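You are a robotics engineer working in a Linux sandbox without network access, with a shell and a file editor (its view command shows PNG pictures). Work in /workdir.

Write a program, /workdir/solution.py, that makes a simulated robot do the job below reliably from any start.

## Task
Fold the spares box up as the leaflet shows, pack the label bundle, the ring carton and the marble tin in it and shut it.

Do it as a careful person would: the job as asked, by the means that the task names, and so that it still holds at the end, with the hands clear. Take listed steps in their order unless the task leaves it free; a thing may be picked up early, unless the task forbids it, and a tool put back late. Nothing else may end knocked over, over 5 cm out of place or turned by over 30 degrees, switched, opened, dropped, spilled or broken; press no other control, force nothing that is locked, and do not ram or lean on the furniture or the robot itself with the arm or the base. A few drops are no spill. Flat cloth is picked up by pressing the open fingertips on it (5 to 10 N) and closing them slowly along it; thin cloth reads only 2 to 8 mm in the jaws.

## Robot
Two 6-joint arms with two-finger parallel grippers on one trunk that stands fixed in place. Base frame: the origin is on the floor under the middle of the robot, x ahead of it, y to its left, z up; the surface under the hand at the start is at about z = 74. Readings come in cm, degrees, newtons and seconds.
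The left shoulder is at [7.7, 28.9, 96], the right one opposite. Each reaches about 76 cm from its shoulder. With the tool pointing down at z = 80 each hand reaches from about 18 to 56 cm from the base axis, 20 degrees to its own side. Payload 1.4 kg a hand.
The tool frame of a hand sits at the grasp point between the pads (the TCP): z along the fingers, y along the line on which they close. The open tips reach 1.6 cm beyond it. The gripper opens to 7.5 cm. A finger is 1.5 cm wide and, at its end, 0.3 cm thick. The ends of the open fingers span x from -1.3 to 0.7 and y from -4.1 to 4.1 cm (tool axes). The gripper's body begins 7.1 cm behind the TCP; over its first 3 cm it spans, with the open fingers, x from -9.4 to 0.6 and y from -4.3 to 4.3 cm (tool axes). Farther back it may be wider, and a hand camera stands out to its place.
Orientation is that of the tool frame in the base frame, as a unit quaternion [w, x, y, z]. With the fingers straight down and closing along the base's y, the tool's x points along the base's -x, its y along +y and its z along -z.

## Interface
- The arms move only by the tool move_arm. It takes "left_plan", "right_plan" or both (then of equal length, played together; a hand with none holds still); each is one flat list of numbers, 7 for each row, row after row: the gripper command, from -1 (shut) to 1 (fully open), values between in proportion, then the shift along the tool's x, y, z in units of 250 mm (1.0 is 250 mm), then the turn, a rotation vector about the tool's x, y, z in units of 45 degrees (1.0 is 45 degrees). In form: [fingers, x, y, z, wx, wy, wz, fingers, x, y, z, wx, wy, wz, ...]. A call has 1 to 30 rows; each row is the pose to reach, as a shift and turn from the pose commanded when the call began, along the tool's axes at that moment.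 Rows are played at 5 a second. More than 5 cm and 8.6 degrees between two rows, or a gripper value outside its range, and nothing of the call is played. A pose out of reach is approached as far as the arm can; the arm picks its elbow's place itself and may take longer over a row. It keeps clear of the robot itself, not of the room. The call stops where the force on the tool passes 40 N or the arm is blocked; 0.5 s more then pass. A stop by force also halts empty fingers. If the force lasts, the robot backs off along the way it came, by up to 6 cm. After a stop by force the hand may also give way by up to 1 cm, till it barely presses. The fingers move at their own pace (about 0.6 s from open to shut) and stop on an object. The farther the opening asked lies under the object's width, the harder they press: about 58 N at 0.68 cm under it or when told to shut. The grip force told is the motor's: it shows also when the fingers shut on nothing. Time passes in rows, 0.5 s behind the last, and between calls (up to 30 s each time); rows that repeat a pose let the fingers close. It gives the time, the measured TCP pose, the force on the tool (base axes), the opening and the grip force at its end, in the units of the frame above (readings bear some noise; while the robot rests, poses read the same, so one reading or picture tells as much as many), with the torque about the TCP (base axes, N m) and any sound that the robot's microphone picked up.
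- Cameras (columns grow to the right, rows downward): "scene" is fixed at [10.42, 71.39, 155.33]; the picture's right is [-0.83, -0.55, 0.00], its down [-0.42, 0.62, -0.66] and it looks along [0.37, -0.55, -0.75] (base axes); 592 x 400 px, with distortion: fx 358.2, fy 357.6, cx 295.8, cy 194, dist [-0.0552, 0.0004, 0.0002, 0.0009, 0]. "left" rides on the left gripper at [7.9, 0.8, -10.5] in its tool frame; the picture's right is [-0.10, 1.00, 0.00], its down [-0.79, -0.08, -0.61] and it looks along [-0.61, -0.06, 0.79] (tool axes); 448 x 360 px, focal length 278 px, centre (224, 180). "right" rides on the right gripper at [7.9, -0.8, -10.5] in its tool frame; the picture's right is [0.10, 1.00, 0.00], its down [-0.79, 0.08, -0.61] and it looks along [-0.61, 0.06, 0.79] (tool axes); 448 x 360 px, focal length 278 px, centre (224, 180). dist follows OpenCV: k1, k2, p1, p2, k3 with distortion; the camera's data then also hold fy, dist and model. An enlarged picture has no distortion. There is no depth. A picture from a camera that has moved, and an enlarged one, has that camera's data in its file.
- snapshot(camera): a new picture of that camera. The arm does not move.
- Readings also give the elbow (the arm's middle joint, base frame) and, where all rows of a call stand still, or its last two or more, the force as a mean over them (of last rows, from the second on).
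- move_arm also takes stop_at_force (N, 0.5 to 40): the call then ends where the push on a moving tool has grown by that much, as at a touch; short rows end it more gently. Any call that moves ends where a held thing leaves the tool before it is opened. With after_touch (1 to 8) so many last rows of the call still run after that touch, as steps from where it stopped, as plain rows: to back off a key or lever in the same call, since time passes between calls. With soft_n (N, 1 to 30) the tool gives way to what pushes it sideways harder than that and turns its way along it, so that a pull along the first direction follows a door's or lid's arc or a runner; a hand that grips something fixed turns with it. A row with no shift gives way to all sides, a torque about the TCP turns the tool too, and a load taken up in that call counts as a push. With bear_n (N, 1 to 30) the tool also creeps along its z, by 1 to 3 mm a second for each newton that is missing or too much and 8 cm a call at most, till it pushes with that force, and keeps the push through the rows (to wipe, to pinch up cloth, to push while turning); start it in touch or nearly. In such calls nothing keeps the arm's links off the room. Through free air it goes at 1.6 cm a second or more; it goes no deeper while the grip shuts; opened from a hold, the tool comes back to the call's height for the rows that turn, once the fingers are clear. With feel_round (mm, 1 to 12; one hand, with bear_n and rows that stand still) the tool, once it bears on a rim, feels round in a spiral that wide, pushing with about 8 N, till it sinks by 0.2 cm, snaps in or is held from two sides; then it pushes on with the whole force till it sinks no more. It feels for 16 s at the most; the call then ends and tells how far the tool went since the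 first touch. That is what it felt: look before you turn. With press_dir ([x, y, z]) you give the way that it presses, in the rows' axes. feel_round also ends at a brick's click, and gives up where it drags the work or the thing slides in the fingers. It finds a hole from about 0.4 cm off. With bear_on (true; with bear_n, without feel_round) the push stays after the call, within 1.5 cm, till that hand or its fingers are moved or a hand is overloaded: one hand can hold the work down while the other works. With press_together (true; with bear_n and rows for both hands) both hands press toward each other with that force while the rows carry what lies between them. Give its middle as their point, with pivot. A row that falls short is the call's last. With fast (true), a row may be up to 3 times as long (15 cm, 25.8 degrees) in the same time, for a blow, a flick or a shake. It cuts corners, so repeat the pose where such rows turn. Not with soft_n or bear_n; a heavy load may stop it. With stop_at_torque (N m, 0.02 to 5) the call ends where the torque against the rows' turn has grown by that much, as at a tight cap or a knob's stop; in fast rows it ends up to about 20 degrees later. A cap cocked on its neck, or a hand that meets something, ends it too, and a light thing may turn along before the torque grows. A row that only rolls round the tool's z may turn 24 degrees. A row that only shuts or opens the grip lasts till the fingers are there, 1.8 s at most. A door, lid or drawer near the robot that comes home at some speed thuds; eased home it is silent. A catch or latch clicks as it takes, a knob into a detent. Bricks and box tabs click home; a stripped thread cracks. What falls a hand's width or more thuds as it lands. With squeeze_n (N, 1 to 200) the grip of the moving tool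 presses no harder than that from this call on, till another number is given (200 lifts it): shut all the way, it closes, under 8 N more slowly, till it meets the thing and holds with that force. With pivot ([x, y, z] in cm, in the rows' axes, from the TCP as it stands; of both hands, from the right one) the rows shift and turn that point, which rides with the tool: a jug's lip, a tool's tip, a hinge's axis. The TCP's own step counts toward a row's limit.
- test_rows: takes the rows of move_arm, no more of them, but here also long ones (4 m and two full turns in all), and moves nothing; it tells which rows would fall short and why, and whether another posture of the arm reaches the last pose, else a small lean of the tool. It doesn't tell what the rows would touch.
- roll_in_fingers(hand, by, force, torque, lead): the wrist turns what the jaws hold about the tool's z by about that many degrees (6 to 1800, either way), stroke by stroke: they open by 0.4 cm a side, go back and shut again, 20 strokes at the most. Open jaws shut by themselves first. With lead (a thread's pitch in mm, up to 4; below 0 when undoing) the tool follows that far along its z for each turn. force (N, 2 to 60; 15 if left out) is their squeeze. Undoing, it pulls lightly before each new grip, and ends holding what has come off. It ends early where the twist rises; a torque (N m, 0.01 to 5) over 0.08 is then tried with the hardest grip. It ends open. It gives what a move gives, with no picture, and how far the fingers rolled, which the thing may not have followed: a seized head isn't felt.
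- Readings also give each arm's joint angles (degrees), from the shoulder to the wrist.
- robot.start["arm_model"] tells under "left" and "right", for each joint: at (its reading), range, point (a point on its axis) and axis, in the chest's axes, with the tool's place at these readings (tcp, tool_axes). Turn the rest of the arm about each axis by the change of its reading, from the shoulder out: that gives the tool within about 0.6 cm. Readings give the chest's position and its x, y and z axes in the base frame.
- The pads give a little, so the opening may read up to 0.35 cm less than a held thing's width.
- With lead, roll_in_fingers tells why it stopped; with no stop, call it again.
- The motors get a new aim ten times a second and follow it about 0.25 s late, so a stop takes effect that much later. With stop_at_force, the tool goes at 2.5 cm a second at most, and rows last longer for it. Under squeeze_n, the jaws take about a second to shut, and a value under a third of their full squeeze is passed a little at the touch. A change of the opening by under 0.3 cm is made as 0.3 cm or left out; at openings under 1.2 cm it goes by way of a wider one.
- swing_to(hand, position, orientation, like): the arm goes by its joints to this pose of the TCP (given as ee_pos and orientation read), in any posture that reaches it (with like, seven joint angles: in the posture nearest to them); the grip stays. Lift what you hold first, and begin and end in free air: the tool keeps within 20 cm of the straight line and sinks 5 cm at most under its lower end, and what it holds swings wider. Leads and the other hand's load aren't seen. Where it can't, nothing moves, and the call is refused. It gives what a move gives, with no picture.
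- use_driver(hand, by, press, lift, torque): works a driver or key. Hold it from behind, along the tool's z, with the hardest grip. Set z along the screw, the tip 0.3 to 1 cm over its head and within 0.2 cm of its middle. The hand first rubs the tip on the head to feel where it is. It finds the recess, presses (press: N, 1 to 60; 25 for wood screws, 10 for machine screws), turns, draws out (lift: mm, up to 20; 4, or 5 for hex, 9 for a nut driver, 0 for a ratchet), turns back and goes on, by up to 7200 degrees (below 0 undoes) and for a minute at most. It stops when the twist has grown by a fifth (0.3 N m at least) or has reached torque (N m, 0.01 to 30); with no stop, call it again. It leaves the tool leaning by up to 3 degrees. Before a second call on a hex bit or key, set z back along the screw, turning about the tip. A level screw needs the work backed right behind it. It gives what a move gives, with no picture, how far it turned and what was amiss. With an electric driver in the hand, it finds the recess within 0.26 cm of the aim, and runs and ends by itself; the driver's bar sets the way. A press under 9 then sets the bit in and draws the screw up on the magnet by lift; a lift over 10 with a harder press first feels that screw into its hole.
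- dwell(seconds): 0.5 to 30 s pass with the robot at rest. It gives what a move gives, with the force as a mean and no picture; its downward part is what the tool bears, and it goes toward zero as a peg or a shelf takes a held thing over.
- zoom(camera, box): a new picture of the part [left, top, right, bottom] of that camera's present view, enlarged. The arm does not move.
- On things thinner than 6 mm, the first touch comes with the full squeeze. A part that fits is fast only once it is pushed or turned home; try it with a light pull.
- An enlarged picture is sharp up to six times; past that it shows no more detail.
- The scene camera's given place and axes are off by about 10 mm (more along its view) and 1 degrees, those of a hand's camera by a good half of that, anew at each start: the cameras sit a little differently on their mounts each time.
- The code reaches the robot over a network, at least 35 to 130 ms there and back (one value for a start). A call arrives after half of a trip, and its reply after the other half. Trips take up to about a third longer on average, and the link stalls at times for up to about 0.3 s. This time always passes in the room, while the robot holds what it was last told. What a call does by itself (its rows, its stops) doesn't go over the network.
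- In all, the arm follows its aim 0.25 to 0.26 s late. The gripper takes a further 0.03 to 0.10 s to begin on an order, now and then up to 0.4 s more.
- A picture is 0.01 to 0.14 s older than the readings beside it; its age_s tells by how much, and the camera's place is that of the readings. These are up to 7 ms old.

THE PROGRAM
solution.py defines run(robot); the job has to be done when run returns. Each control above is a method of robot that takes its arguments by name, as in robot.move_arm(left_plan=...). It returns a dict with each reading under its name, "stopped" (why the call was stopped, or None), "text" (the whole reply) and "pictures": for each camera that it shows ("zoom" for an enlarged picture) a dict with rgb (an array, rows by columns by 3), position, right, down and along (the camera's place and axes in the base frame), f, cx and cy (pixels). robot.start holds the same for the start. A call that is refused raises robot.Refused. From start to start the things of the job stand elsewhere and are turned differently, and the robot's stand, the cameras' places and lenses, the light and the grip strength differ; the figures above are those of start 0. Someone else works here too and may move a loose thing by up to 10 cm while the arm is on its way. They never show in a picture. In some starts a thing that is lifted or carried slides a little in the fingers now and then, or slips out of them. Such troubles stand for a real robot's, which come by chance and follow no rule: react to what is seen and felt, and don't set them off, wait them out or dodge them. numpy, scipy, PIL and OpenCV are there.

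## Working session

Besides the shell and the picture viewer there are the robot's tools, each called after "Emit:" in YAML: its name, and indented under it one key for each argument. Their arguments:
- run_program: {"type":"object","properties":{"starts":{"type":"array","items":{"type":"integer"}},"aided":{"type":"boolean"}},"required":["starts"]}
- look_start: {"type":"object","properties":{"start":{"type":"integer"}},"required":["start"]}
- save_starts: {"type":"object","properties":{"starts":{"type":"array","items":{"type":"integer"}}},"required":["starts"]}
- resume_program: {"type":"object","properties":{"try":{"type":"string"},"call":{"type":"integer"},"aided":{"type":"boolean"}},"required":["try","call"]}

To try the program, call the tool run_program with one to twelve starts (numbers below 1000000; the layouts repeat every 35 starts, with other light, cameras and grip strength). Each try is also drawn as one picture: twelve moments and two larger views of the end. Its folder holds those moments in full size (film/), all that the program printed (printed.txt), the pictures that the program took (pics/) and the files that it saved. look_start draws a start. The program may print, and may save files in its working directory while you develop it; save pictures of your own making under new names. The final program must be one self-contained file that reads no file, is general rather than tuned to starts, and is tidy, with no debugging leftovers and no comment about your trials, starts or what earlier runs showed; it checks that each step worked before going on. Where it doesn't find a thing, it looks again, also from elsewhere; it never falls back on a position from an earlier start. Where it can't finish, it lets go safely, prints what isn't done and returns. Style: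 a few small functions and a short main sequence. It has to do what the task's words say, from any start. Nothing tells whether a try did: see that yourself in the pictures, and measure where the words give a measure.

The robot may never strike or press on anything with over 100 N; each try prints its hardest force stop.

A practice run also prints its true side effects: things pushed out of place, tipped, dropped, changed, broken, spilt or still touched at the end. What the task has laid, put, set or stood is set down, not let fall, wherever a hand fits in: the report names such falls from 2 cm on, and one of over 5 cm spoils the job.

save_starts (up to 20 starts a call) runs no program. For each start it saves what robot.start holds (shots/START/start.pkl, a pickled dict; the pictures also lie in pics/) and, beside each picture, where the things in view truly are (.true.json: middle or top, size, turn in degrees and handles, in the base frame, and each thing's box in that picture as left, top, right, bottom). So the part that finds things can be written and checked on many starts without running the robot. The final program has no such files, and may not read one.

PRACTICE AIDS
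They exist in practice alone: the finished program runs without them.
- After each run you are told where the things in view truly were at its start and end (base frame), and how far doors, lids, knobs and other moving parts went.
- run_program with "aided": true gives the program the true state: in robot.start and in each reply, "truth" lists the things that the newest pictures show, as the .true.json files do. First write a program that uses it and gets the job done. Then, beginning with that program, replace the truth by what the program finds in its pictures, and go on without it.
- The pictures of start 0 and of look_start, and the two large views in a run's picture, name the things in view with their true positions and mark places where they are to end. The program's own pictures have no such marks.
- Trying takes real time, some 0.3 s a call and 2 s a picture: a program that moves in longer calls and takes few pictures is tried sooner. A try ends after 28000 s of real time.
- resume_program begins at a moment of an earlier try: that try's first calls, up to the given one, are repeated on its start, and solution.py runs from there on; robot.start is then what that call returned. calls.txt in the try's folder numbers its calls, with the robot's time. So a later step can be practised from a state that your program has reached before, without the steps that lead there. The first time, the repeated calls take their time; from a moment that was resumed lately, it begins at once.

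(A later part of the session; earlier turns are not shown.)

```bash
cd /workdir && ls && wc -l parts/*.py dev.py mock.py solution.py && cat solution.py && cat parts/1_geo.py
```

```text
__pycache__
build.sh
coll.py
core.py
dev.py
devlib.py
fitk.py
kin.py
last.sh
lay.py
mock.py
mont.py
my
parts
pics
plan.py
rect.py
rect2.py
runs
shots
solution.py
start0
t1.py
t2.py
t3.py
t4.py
t5.py
t6.py
t7.py
t8.py
t9.py
tmp
vis.py
  124 parts/1_geo.py
  236 parts/2_vis.py
  136 parts/3_ctl.py
  138 parts/4_cal.py
  164 parts/5_fold.py
   66 dev.py
   54 mock.py
   17 solution.py
  935 total
import sys; sys.path.insert(0,'/workdir')
from dev import *
@guard
def run(robot):
    b=fresh(robot); D.verbose=False
    if MOCK: mockup(b)
    else:
        find_blank(b); log('found',fm(b.box.t),b.box.yaw,angs(),b.left.flaws)
        D.verbose=True
        lay_out(b,on_table(36.5,15,0)); log('laid',fm(b.box.t),b.box.yaw,angs())
        D.verbose=False; park(b,b.right); gauge(b,b.left,2.5); park(b,b.left); log(fm(b.box.t),b.box.yaw,b.left.flaws); gauge(b,b.right,.01); log(b.right.flaws); park(b,b.right)
    save(b,'cal'); D.verbose=True; see(b)
    for s in (-1,1):
        fold_side(b,s); see(b)
    state(); save(b,'sides')
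    if not MOCK: return
    fold_ears(b); fold_front(b); roll_front(b); let_go(b,b.right); let_go(b,b.left)
"""Fold the spares box as its leaflet shows, pack the three things in it and shut it.

Lengths are in cm, angles in degrees, forces in N. The box frame has its origin under the middle
of the box's floor, x across the box and y toward the lid.
"""
from collections import namedtuple

import cv2
import numpy as np
from scipy.optimize import least_squares
from scipy.spatial.transform import Rotation

TABLE = 74.0
UP = np.array([0.0, 0.0, 1.0])


class Stuck(Exception):
    """A step of the job could not be done."""


# ---------------------------------------------------------------- frames

def turn(vector):
    """The rotation matrix of a rotation vector."""
    return Rotation.from_rotvec(np.radians(vector)).as_matrix()


def turned(matrix):
    """The rotation vector of a rotation matrix."""
    return np.degrees(Rotation.from_matrix(matrix).as_rotvec())


def heading(angle):
    return np.array([np.cos(np.radians(angle)), np.sin(np.radians(angle)), 0.0])


def bearing(vector):
    return np.degrees(np.arctan2(vector[1], vector[0]))


def wrap(angle):
    return (angle + 180) % 360 - 180


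class Frame:
    """A rigid motion; call it to map points."""

    def __init__(self, R=np.eye(3), t=(0, 0, 0)):
        self.R, self.t = np.asarray(R, float), np.asarray(t, float)

    def __call__(self, *point):
        return np.asarray(point[0] if len(point) == 1 else point, float) @ self.R.T + self.t

    def __matmul__(self, other):
        return Frame(self.R @ other.R, self(other.t))

    @property
    def inv(self):
        return Frame(self.R.T, -self.R.T @ self.t)

    @property
    def yaw(self):
        return bearing(self.R[:, 0])

    def toward(self, other, share):
        return Frame(self.R @ turn(share * turned(self.R.T @ other.R)), self.t + share * (other.t - self.t))


def on_table(x, y, yaw):
    return Frame(turn(yaw * UP), (x, y, TABLE))


def pointing(roll, lean=0.0, toward=0.0):
    """Fingers down with the tool's x along the bearing roll, their tips then swung toward a bearing."""
    return turn(lean * heading(toward - 90)) @ turn(roll * UP) @ np.diag([1.0, -1.0, -1.0])


# ---------------------------------------------------------------- the arms' geometry

SHOULDER = {"left": np.array([6.0, 30.0, 96.0]), "right": np.array([6.0, -30.0, 96.0])}
UPPER_ARM, FOREARM, WRIST, CRANK = 26.4, 25.22, 7.39, 13.76
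HAND = np.array([4.43, 0.0, 16.63])
LOWEST = np.array([-140, -88, 22, -88, -88, -118])
HIGHEST = np.array([140, 118, 175, 88, 88, 118])


def joints_for(side, tool):
    """The joint angles that give a tool frame; a place out of reach gives a straight arm."""
    wrist = tool(-HAND) - SHOULDER[side]
    swing = bearing(wrist)
    out, along = heading(swing), tool.R[:, 2]
    pitch = np.arctan2(along @ out, along[2]) % (2 * np.pi)
    r, z = wrist @ out - 2.0 - WRIST * np.sin(pitch), wrist[2] - WRIST * np.cos(pitch)
    elbow = np.arccos(np.clip((r * r + z * z - UPPER_ARM ** 2 - FOREARM ** 2) / (2 * UPPER_ARM * FOREARM), -1, 1))
    lift = np.arctan2(r, z) - np.arctan2(FOREARM * np.sin(elbow), UPPER_ARM + FOREARM * np.cos(elbow))
    normal = out * np.cos(pitch) - UP * np.sin(pitch)
    roll = np.arctan2(np.cross(normal, tool.R[:, 0]) @ along, normal @ tool.R[:, 0])
    tilt = np.arcsin(np.clip(along @ heading(swing + 90), -1, 1))
    return np.degrees([0, lift, elbow, pitch - lift - elbow, tilt, roll]) + [swing, 0, CRANK, -CRANK, 0, 0]


def chain(side, joints):
    """The tool frame at these joint angles, each joint's axis and a point on it."""
    out, across = heading(joints[0]), heading(joints[0] + 90)
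    pitch, (tilt, roll) = sum(joints[1:4]), np.radians(joints[4:])

    def way(angle):
        return out * np.sin(np.radians(angle)) + UP * np.cos(np.radians(angle))

    links = [SHOULDER[side], 2.0 * out, UPPER_ARM * way(joints[1]), FOREARM * way(joints[1] + joints[2] - CRANK),
             WRIST * way(pitch), np.zeros(3)]
    points, normal = np.cumsum(links, axis=0), way(pitch + 90)
    z = way(pitch) * np.cos(tilt) + across * np.sin(tilt)
    x = normal * np.cos(roll) + np.cross(z, normal) * np.sin(roll)
    R = np.column_stack([x, np.cross(z, x), z])
    return Frame(R, points[-1] + R @ HAND), np.array([UP, across, across, across, -normal, z]), points


def leeway(side, tool):
    """How far the joints stay from their limits at this tool frame."""
    joints = joints_for(side, tool)
    return min(np.min(joints - LOWEST), np.min(HIGHEST - joints))
```

```bash
cd /workdir && cat parts/2_vis.py
```

```text
# ---------------------------------------------------------------- the box's shape

CARD = 0.27
Panel = namedtuple("Panel", "parent hinge axis corners")


def both(corners):
    """Complete the corners of a panel that is symmetric about the box's middle line."""
    return corners + [(-x, y) for x, y in reversed(corners)]


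def box_panels():
    """The blank's panels in flat box coordinates, each after its parent; -1 is the near side."""
    panels = {
        "floor": Panel(None, (0, 0), (1, 0), both([(10.15, -7.9), (10.15, 7.9)])),
        "front": Panel("floor", (0, -7.9), (-1, 0), both([(10.2, -13.23), (10.2, -7.9)])),
        "top": Panel("front", (0, -13.23), (-1, 0), both([(9.95, -13.92), (9.95, -13.23)])),
        "inner": Panel("top", (0, -13.92), (-1, 0), both(
            [(3.9, -19.1), (4.1, -19.4), (7.1, -19.4), (7.3, -19.1), (9.7, -19.1), (9.93, -13.92)])),
        "back": Panel("floor", (0, 7.9), (1, 0), both([(10.1, 7.9), (10.1, 13.19)])),
        "lid": Panel("back", (0, 13.19), (1, 0), both([(9.7, 13.19), (9.7, 27.92)])),
        "flap": Panel("lid", (0, 27.92), (1, 0), both([(9.3, 27.92), (8.3, 32.35)])),
    }
    ear = [(10.4, 7.57), (15.3, 7.57), (15.3, 11.5), (14.3, 13.45), (10.4, 13.45)]
    wing = [(9.7, 13.7), (11.3, 14.6), (12.8, 16.3), (14.15, 18.6), (14.15, 25.4), (9.7, 27.2)]
    for s in (-1, 1):
        side = [(10.15, -7.57), (15.45, -7.57), (15.45, 7.57), (10.15, 7.57)]
        panels["side", s] = Panel("floor", (s * 10.15, 0), (0, -s), [(s * x, y) for x, y in side][::s])
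        panels["wing", s] = Panel("lid", (s * 9.7, 0), (0, -s), [(s * x, y) for x, y in wing][::s])
        for e in (-1, 1):
            panels["ear", s, e] = Panel(("side", s), (0, e * 7.57), (e, 0), [(s * x, e * y) for x, y in ear][::s * e])
    return panels


PANELS = box_panels()


def folded(angles):
    """For each panel, the frame that takes its flat coordinates to where these hinge angles put it."""
    frames = {None: Frame()}
    for name, panel in PANELS.items():
        R, pivot = turn(angles.get(name, 0) * np.array([*panel.axis, 0.0])), np.array([*panel.hinge, CARD / 2])
        frames[name] = frames[panel.parent] @ Frame(R, pivot - R @ pivot)
    return frames


def within(points, corners, margin=0.0):
    """Which flat points lie in a panel, taken as convex and grown by a margin."""
    hull = cv2.convexHull(np.float32(corners))[:, 0]
    sides = np.roll(hull, -1, axis=0) - hull
    outward = np.c_[sides[:, 1], -sides[:, 0]] / np.linalg.norm(sides, axis=1)[:, None]
    return np.all(points[:, :2] @ outward.T - (hull * outward).sum(1) < margin, axis=1)


def cut_edges(step=0.5):
    """Points along the blank's cut edges: their panels' numbers, flat places and outward normals."""
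    found = []
    for number, (name, panel) in enumerate(PANELS.items()):
        corners = np.array(panel.corners)
        for a, b in zip(corners, np.roll(corners, -1, axis=0)):
            length = np.linalg.norm(b - a)
            count, normal = round(length / step), np.array([b[1] - a[1], a[0] - b[0]]) / length
            found += [(number, *(a + (b - a) * (k + 0.5) / count), 0, *normal, 0) for k in range(count if length > 0.5 else 0)]
    found = np.array(found)
    beyond = found[:, 1:4] + 0.05 * found[:, 4:]
    found = found[~np.any([within(beyond, panel.corners) & (found[:, 0] != number)
                           for number, panel in enumerate(PANELS.values())], axis=0)]
    return found[:, 0].astype(int), found[:, 1:4] + CARD / 2 * UP, found[:, 4:]


EDGE_PANEL, EDGE_POINT, EDGE_NORMAL = cut_edges()


def place_points(frames, owners, points):
    names = list(PANELS)
    R, t = np.array([frames[name].R for name in names]), np.array([frames[name].t for name in names])
    return np.einsum("nij,nj->ni", R[owners], points) + t[owners]


def first_panel(frames, eye, points, margin=0.0):
    """For rays from the eye through points: the nearest panel met (-1 for none) and where (1 is at the point)."""
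    nearest, depth = np.full(len(points), -1), np.full(len(points), np.inf)
    for number, (name, panel) in enumerate(PANELS.items()):
        start, rays = frames[name].inv(eye), (points - eye) @ frames[name].R
        share = (CARD / 2 - start[2]) / np.where(abs(rays[:, 2]) < 1e-6, 1e-6, rays[:, 2])
        met = (share > 0) & (share < depth) & within(start + share[:, None] * rays, panel.corners, margin)
        nearest[met], depth[met] = number, share[met]
    return nearest, depth


# ---------------------------------------------------------------- pictures

def stated_camera(picture):
    return Frame(np.column_stack([picture["right"], picture["down"], picture["along"]]), picture["position"])


def pixels(picture, points):
    """Where points, given in the camera's frame, show in its picture."""
    x, y = (points[..., k] / np.maximum(points[..., 2], 0.1) for k in (0, 1))
    if "dist" in picture:
        k1, k2, p1, p2, k3 = picture["dist"]
        r = np.minimum(x * x + y * y, 2)
        gain = 1 + r * (k1 + r * (k2 + r * k3))
        x, y = x * gain + 2 * p1 * x * y + p2 * (r + 2 * x * x), y * gain + p1 * (r + 2 * y * y) + 2 * p2 * x * y
    return np.stack([picture["f"] * x + picture["cx"], picture.get("fy", picture["f"]) * y + picture["cy"]], -1)


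def sample(image, at, border=cv2.BORDER_CONSTANT):
    at = at.astype(np.float32)
    return cv2.remap(image, at[..., 0], at[..., 1], cv2.INTER_LINEAR, borderMode=border)


def shades(picture):
    """The picture's log brightness, and where it is brown as card and table are, not grey as the robot is."""
    rgb = cv2.GaussianBlur(picture["rgb"].astype(np.float32), (0, 0), 0.8) + 4
    brown = (rgb[..., 0] - rgb[..., 2]) / (rgb[..., 0] + rgb[..., 2]) > 0.13
    return np.log(rgb[..., 0] + rgb[..., 1]), cv2.erode(brown.astype(np.float32), np.ones((3, 3)))


def slopes(light, brown, blur, floor):
    """The direction in which the brightness grows, weakened where it hardly changes."""
    slope = np.dstack(np.gradient(cv2.GaussianBlur(light, (0, 0), blur)))
    return (slope * (brown / (np.linalg.norm(slope, axis=-1) + floor))[..., None]).astype(np.float32)


def rim(frames, eye):
    """The cut edges that the eye sees against the table: their panels, flat points and flat outward normals."""
    eyes = np.array([frames[name].inv(eye) for name in PANELS])[EDGE_PANEL] - EDGE_POINT
    facing = np.sign(eyes[:, 2]) * np.where((eyes * EDGE_NORMAL).sum(1) > 0, -1, 1)
    points = EDGE_POINT + np.outer(facing, UP) * CARD / 2
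    free = first_panel(frames, eye, place_points(frames, EDGE_PANEL, EDGE_POINT + 0.45 * EDGE_NORMAL))[0] < 0
    return EDGE_PANEL[free], points[free], EDGE_NORMAL[free]


def search_blank(picture, camera):
    """The place of the flat blank that fits the picture best, and how well (0 to 1)."""
    scale, half = 1.5, 57
    x, y = np.meshgrid(np.arange(-10, 100, 1 / scale), np.arange(-45, 75, 1 / scale), indexing="ij")
    at = pixels(picture, camera.inv(np.dstack([x, y, np.full_like(x, TABLE)])))
    light, brown = shades(picture)
    slope = slopes(sample(light, at, cv2.BORDER_REPLICATE), sample(brown, at), 0.8, 0.06)
    _, points, normals = rim(folded({}), 100 * UP)
    found = []
    for yaw in range(-180, 180, 3):
        stencil, R = np.zeros((2 * half + 1, 2 * half + 1, 2), np.float32), turn(yaw * UP)
        cells = np.round(points @ R.T * scale).astype(int) + half
        np.add.at(stencil, (cells[:, 0], cells[:, 1]), -(normals @ R.T)[:, :2])
        score = sum(cv2.filter2D(slope[..., k], -1, stencil[..., k], borderType=cv2.BORDER_CONSTANT) for k in (0, 1))
        found.append((score.max() / len(points), x.flat[score.argmax()], y.flat[score.argmax()], yaw))
    score, *place = max(found)
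    return on_table(*place), score


def nudged(frame, change):
    return Frame(turn(change[3:6]) @ frame.R, frame.t + change[:3])


def in_picture(picture, camera, frames, edges):
    """Pixels of edge points and the outward normals there."""
    owners, points, normals = edges
    at, on, out = (pixels(picture, camera.inv(place_points(frames, owners, points + 0.1 * shift)))
                   for shift in (0, np.cross(UP, normals), normals))
    across = (on - at)[:, ::-1] * (1, -1)
    across /= np.linalg.norm(across, axis=1, keepdims=True) + 1e-9
    return at, across * np.sign(((out - at) * across).sum(1))[:, None]


def edge_offsets(light, brown, at, across, reach):
    """How far along each normal the picture falls from bright to dark, and where it clearly does."""
    steps = np.arange(-reach - 2, reach + 2.1, 0.5)
    lines = at[:, None] + steps[:, None] * across[:, None]
    values, usable, steps = sample(light, lines), sample(brown, lines) > 0.9, steps[2:-2]
    fall = np.where(usable[:, :-4] & usable[:, 4:], values[:, :-4] - values[:, 4:], 0)
    best = (fall * (1 - 0.5 * (steps / (reach + 1)) ** 2))[:, 1:-1].argmax(1) + 1
    a, b, c = (fall[np.arange(len(best)), best + k] for k in (-1, 0, 1))
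    return steps[best] + 0.25 * np.clip((a - c) / np.minimum(a - 2 * b + c, -1e-6), -2, 2), (b > 0.07) & (a > 0) & (c > 0)


def aim_camera(picture, camera, sweep=10):
    """Turn a roughly known camera (box frame) till the flat blank's outline lies on the picture's edges."""
    slope = slopes(*shades(picture), 3, 0.02)[..., ::-1].copy()
    frames = folded({})
    edges = [part[::2] for part in rim(frames, camera.t)]
    swings = [(i, j) for i in range(-sweep, sweep + 1) for j in range(-sweep, sweep + 1)]
    found = []
    for twist in range(-8, 9, 2):
        R = camera.R @ turn([(i, j, twist) for i, j in swings])
        across = in_picture(picture, Frame(camera.R @ turn(twist * UP), camera.t), frames, edges)[1]
        score = -(sample(slope, pixels(picture, (edges[1] - camera.t) @ R)) * across).sum((1, 2))
        found.append((score.max(), R[score.argmax()]))
    return Frame(max(found, key=lambda item: item[0])[1], camera.t)


def fit_edges(picture, model, spread, reaches):
    """Fit the numbers that model turns into (camera in the box frame, panel frames) to the picture's edges.

    They are expected near zero, within spread. Gives them, their information matrix and the matched points' panels.
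    """
    light, brown = shades(picture)
    x, prior = np.zeros(len(spread)), np.diag(1.0 / np.square(spread))
    for reach in reaches:
        camera, frames = model(x)
        edges = rim(frames, camera.t)
        at, across = in_picture(picture, camera, frames, edges)
        offset, clear = edge_offsets(light, brown, at, across, reach)
        owners, points, target, across = edges[0][clear], edges[1][clear], ((at * across).sum(1) + offset)[clear], across[clear]

        def miss(x):
            camera, frames = model(x)
            return (pixels(picture, camera.inv(place_points(frames, owners, points))) * across).sum(1) - target

        error = miss(x)
        slope = np.array([(miss(x + 0.01 * step) - error) / 0.01 for step in np.eye(len(x))]).T
        change = np.zeros(len(x))
        for _ in range(5):
            weight = 0.25 / (1 + ((error + slope @ change) / (reach / 3)) ** 2) ** 2
            information = (slope.T * weight) @ slope
            change = -np.linalg.solve(information + prior, (slope.T * weight) @ error + prior @ x)
        x = x + change
    return x, information, owners[abs(miss(x)) < 1.5]


def fingertip_pixels(pictures):
    """Where the two open fingertips show: they stay grey while the brown ground behind them changes."""
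    rgb = np.array([picture["rgb"] for picture in pictures], np.float32)
    tint = cv2.GaussianBlur(np.percentile(rgb[..., 0] - rgb[..., 2], 70, axis=0), (0, 0), 0.7)
    tips = []
    for columns in (slice(85, 205), slice(240, 360)):
        part = tint[95:215, columns]
        grey = part < (np.median(part[:15]) + np.percentile(part, 3)) / 2.4
        labels = cv2.connectedComponents(grey.astype(np.uint8))[1]
        rows, cols = np.nonzero(labels == np.bincount(labels[-1][labels[-1] > 0]).argmax())
        tips.append((cols[rows < rows.min() + 5].mean() + columns.start, rows.min() + 95))
    return np.array(tips)
```

```bash
cd /workdir && cat parts/3_ctl.py parts/4_cal.py
```

```text
# ---------------------------------------------------------------- moving the arms

OPEN = 7.5
TIP = 1.6
STIFFNESS = np.array([80.0, 80.0, 80.0, 12.0, 10.0, 10.0])
FLAW_SPREAD = np.array([2, 2, 2, 3.5, 3, 3] + [0.7] * 3 + [0.6] * 3 + [1.2, 1.2, 0.5, 0.4])
Way = namedtuple("Way", "tool width push step")


def way(point, R, width=OPEN, finger=0, push=(0, 0, 0), step=2.5):
    """A waypoint with a fingertip (finger -1 or 1 along the tool's y; 0 for their middle) at a point.

    There the hand is to push with the given force; it gets there in rows of step cm.
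    """
    return Way(Frame(R, point - R @ (0, finger * width / 2, TIP)), width, np.asarray(push, float), step)


def pose_in(reply, side):
    w, x, y, z = reply[side + "_orientation"]
    return Frame(Rotation.from_quat([x, y, z, w]).as_matrix(), reply[side + "_ee_pos"])


def outreach(joints):
    return (UPPER_ARM * np.sin(np.radians(joints[1])) + FOREARM * np.sin(np.radians(joints[1] + joints[2] - CRANK))) / 40


def bent(joints, flaws):
    """How far the true joint angles lie from their readings."""
    return flaws[:6] + np.eye(6)[1] * (0.9 + flaws[15]) * outreach(joints)


def true_tool(side, joints, flaws):
    return Frame(t=flaws[12:15]) @ chain(side, joints + bent(joints, flaws))[0]


class Arm:
    """One arm: its readings, its commanded pose and the flaws that set the true hand apart from the readings.

    The flaws are six joint offsets, the camera's shift and turn on its mount, the arm's shift and its sag.
    """

    def __init__(self, side, start):
        self.side, self.flaws, self.slack = side, np.zeros(len(FLAW_SPREAD)), np.zeros(6)
        self.mount = pose_in(start, side).inv @ stated_camera(start["pictures"][side])
        self.read(start)
        self.restart()

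    def read(self, reply):
        self.joints = joints_for(self.side, pose_in(reply, self.side))
        self.width, self.force = reply[self.side + "_gripper_width"], np.array(reply[self.side + "_force"])

    def restart(self):
        """Take the present pose as the commanded one."""
        self.command = chain(self.side, self.joints)[0]
        self.goal = Way(self.tool, self.width, np.zeros(3), 1.0)

    @property
    def tool(self):
        return true_tool(self.side, self.joints, self.flaws)

    @property
    def camera(self):
        return self.tool @ nudged(self.mount, self.flaws[6:12])

    def tip(self, finger=0):
        return self.tool(0, finger * self.width / 2, TIP)

    def counts(self, route):
        """The number of rows for each leg of a route."""
        legs = [(start.tool.inv @ goal.tool, goal.step) for start, goal in zip([self.goal, *route], route)]
        return [int(max(np.linalg.norm(leg.t), np.linalg.norm(turned(leg.R)) / 2.7) / step) + 1 for leg, step in legs]

    def rows(self, route, counts):
        """Commanded poses that lead along the route, with the joints' friction and give allowed for."""
        rows, reached = [(self.command, self.goal.width)], self.joints
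        for goal, count in zip(route, counts):
            start, self.goal = self.goal, goal
            for share in np.arange(1, count + 1) / count:
                joints = joints_for(self.side, Frame(t=-self.flaws[12:15]) @ start.tool.toward(goal.tool, share))
                joints -= bent(joints, self.flaws)
                self.slack, reached = np.clip(self.slack + (joints - reached) / 0.2, -1, 1), joints
                tool, axes, points = chain(self.side, joints)
                torques = np.cross(axes, tool(0, 0, TIP) - points) @ (start.push + share * (goal.push - start.push)) / 100
                friction = np.array([0.25, 0.3 + 1.1 * outreach(joints), 0.75, 0.8, 0.8, 0.9])
                aim = joints + self.slack * friction + np.degrees(torques / STIFFNESS)
                aim, last = chain(self.side, np.clip(aim, LOWEST + 1, HIGHEST - 1))[0], rows[-1][0]
                parts = int(max(np.linalg.norm(aim.t - last.t) / 4.9, np.linalg.norm(turned(last.R.T @ aim.R)) / 8.5)) + 1
                rows += [(last.toward(aim, k / parts), start.width + share * (goal.width - start.width))
                         for k in range(1, parts + 1)]
        return rows[1:]

    def plan(self, rows):
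        numbers = []
        for pose, width in rows:
            step = self.command.inv @ pose
            numbers += [np.clip(2 * width / OPEN - 1, -1, 1), *step.t / 25, *turned(step.R) / 45]
        self.command = rows[-1][0]
        return [float(number) for number in numbers]


class Bench:
    """The robot, with what is known of the box: its place and its hinge angles."""

    def __init__(self, robot):
        self.robot, self.box, self.angles = robot, None, {}
        self.left, self.right = Arm("left", robot.start), Arm("right", robot.start)

    def take(self, reply):
        for arm in (self.left, self.right):
            arm.read(reply)
        return reply

    def move(self, arm, *route, **options):
        self.move_both({arm: route}, **options)

    def move_both(self, routes, in_step=False, **options):
        counts = {arm: arm.counts(route) for arm, route in routes.items()}
        rows = {arm: arm.rows(route, np.max(list(counts.values()), 0) if in_step else counts[arm])
                for arm, route in routes.items()}
        count = max(map(len, rows.values()))
        for first in range(0, count, 30):
            plans = {arm.side + "_plan": arm.plan((own + own[-1:] * count)[first:min(first + 30, count)])
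                     for arm, own in rows.items()}
            reply = self.take(self.robot.move_arm(**plans, **options))
            if reply["stopped"] or "short by" in reply["text"]:
                for arm in routes:
                    arm.restart()
                raise Stuck(reply["stopped"] or "a pose was out of reach")

    def wait(self, seconds):
        return self.take(self.robot.dwell(seconds=seconds))

    def picture(self, camera):
        return self.robot.snapshot(camera=camera)["pictures"][camera]


# ---------------------------------------------------------------- finding the blank and gauging the arms

FINGERTIPS = np.array([[0.55, -3.97, 1.4], [0.55, 3.97, 1.4]])
PARKED = {"left": (31, 39, 91), "right": (31, -34, 91)}
GAUGE_VIEWS = {
    "left": [(50, 22, 81, 165, 30, -100), (33, 32, 81, 140, 35, 110), (31, 35, 84, 100, 25, -40), (31, 7, 84, 85, 30, -70),
             (32, -2, 84, 125, 25, 40), (30, 15, 81, 200, 35, -140), (35, 18, 81, 245, 25, 60), (44, 35, 87, 270, 15, 110)],
    "right": [(49, -16, 88, 245, 25, 100), (42, 1, 82, 295, 25, 130), (30, -5, 80, 320, 35, 110), (29, -8, 83, 275, 25, 70),
              (36, -13, 83, 225, 25, 60), (34, 2, 82, 240, 30, 0), (40, 14, 80, 220, 30, 100), (31, 9, 85, 155, 10, 40)],
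}


def park(bench, *arms):
    """Take the hands up and then back to their own sides."""
    routes = {}
    for arm in arms:
        tool, place = arm.goal.tool, np.array(PARKED[arm.side])
        routes[arm] = [way(np.r_[tool(0, 0, TIP)[:2], max(tool.t[2], 86)], tool.R, arm.goal.width),
                       way(place, pointing(bearing(place - SHOULDER[arm.side]) + 180), step=3)]
    bench.move_both(routes)


def sight(bench, arm, picture, sweep):
    """Where the picture of the flat blank puts the arm's camera in the box frame, and how firmly; None if unclear."""
    rough, frames = aim_camera(picture, bench.box.inv @ arm.camera, sweep), folded({})
    x, information, matched = fit_edges(picture, lambda x: (nudged(rough, x), frames), [2] * 3 + [4] * 3, (14, 8, 5, 3, 3))
    if len(matched) < 60:
        return None
    doubt = np.linalg.inv(information + 1e-3 * np.eye(6)) + np.diag([0.08] * 3 + [0.15] * 3) ** 2
    return arm.joints, nudged(rough, x), np.linalg.cholesky(np.linalg.inv(doubt)).T


def solve_flaws(bench, arm, sights, pictures, box_spread):
    """Fit the arm's flaws and the box's place to these sights; gives the number of sights that agree."""
    tips = fingertip_pixels(pictures) if len(pictures) > 5 else None
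    spread = np.r_[FLAW_SPREAD, box_spread * np.array([1, 1, 2])]

    def box_at(x):
        return on_table(*(bench.box.t[:2] + x[16:18]), bench.box.yaw + x[18])

    def misses(x):
        mount, parts = nudged(arm.mount, x[6:12]), []
        for joints, seen, weight in sights:
            camera = box_at(x).inv @ true_tool(arm.side, joints, x) @ mount
            parts.append(weight @ np.r_[camera.t - seen.t, turned(camera.R @ seen.R.T)])
        if tips is not None:
            parts.append(1.5 * (pixels(pictures[0], mount.inv(FINGERTIPS)) - tips).ravel())
        return np.concatenate(parts + [x / spread])

    x = np.r_[arm.flaws, 0, 0, 0]
    for loss in ("soft_l1", "cauchy"):
        x = least_squares(misses, x, loss=loss, f_scale=1.5, x_scale=spread, ftol=1e-3).x
    agreeing = np.sum(np.abs(misses(x)[:6 * len(sights)]).reshape(-1, 6).max(1) < 4)
    arm.flaws, bench.box = x[:16], box_at(x)
    arm.goal = arm.goal._replace(tool=arm.tool)
    return agreeing


def gauge(bench, arm, box_spread):
    """Look at the flat blank from many sides to learn where the hand truly is."""
    sights, pictures = [], []
    for view in GAUGE_VIEWS[arm.side]:
        bench.move(arm, way(np.array(view[:3]), pointing(*view[3:])))
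        pictures.append(bench.picture(arm.side))
        seen = sight(bench, arm, pictures[-1], 10 if len(sights) < 3 else 5)
        if seen:
            sights.append(seen)
            agreeing = solve_flaws(bench, arm, sights, pictures, box_spread)
    if len(sights) < 5 or agreeing < 5:
        raise Stuck(f"the {arm.side} hand's camera doesn't make out the blank")


def reaching(arm, point, roll=None, toward=None, least=0, margin=22):
    """An orientation with the least lean at which the arm reaches the point in comfort."""
    outward = bearing(point - SHOULDER[arm.side])
    for lean in range(least, 50, 3):
        R = pointing(outward + 180 if roll is None else roll, lean, outward if toward is None else toward)
        if joints_for(arm.side, Frame(t=-arm.flaws[12:15]) @ way(point, R).tool)[2] > LOWEST[2] + margin:
            break
    return R


def view_blank(bench, arm, box_spread=2.5):
    """Look down on the flat blank; tells whether it lies about where expected."""
    point = bench.box(-3, 9, 17) if arm.side == "left" else bench.box(-3, -15, 15)
    point[0] = max(point[0], 31)
    bench.move(arm, way(point, reaching(arm, point, margin=35), step=3))
    picture = bench.picture(arm.side)
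    seen = sight(bench, arm, picture, 10)
    return seen is not None and solve_flaws(bench, arm, [seen], [picture], box_spread) == 1


def find_blank(bench):
    pictures = bench.robot.start["pictures"]
    for attempt in range(3):
        guesses = [search_blank(picture, stated_camera(picture)) for picture in pictures.values()]
        for bench.box, score in sorted(guesses, key=lambda guess: -guess[1]):
            if score > 0.3 and abs(bench.box.yaw) < 70 and view_blank(bench, bench.left):
                return
        bench.move(bench.left, way(np.array([34 + 5 * attempt, 26 - 12 * attempt, 96]), pointing(180)))
        pictures = {camera: bench.picture(camera) for camera in ("scene", "left")}
    raise Stuck("the box's blank wasn't found")


def slide(bench, spots, target, press=7):
    """Slide the card to a new place under the shut fingers, which press on spots of it (box frame)."""
    places = [bench.box.toward(target, share) for share in np.linspace(0, 1, 6)]

    def at(arm, box, height, push=(0, 0, 0), step=1.0):
        return way(box(*spots[arm], height), reaching(arm, box(*spots[arm], 4)), 0, 0, push, step)

    bench.move_both({arm: [at(arm, places[0], 8, step=3), at(arm, places[0], 2, step=2), at(arm, places[0], 0, -4 * UP, 0.7)]
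                     for arm in spots})
    routes = {}
    for arm, spot in spots.items():
        level, shift = arm.tip()[2] - TABLE, target(*spot, 0) - bench.box(*spot, 0)
        push = press * (0.6 * shift / max(np.linalg.norm(shift), 1.0) - UP)
        routes[arm] = [at(arm, places[0], level, -press * UP)] + [at(arm, box, level, push) for box in places + places[-1:] * 2]
    bench.move_both(routes, in_step=True)
    bench.move_both({arm: [Way(arm.tool, 0, -2 * UP, 1), Way(Frame(t=4 * UP) @ arm.tool, 0, np.zeros(3), 1.5)] for arm in spots})
    bench.box = target


def lay_out(bench, target):
    """Bring the flat blank to where both hands can work on it."""
    for attempt in range(4):
        if np.linalg.norm((bench.box.t - target.t) * (1, 0.5, 0)) < 0.8 and abs(bench.box.yaw - target.yaw) < 2.5:
            return
        if attempt == 0:
            park(bench, bench.left)
            view_blank(bench, bench.right, 0.1)
        slide(bench, {arm: (np.clip(1.2 * (32 - bench.box(0, y, 0)[0]), 0, 7.5), y)
                      for arm, y in ((bench.left, 18), (bench.right, -16.3))}, target)
        park(bench, bench.right)
        if not view_blank(bench, bench.left):
            raise Stuck("the blank was lost from sight")
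```

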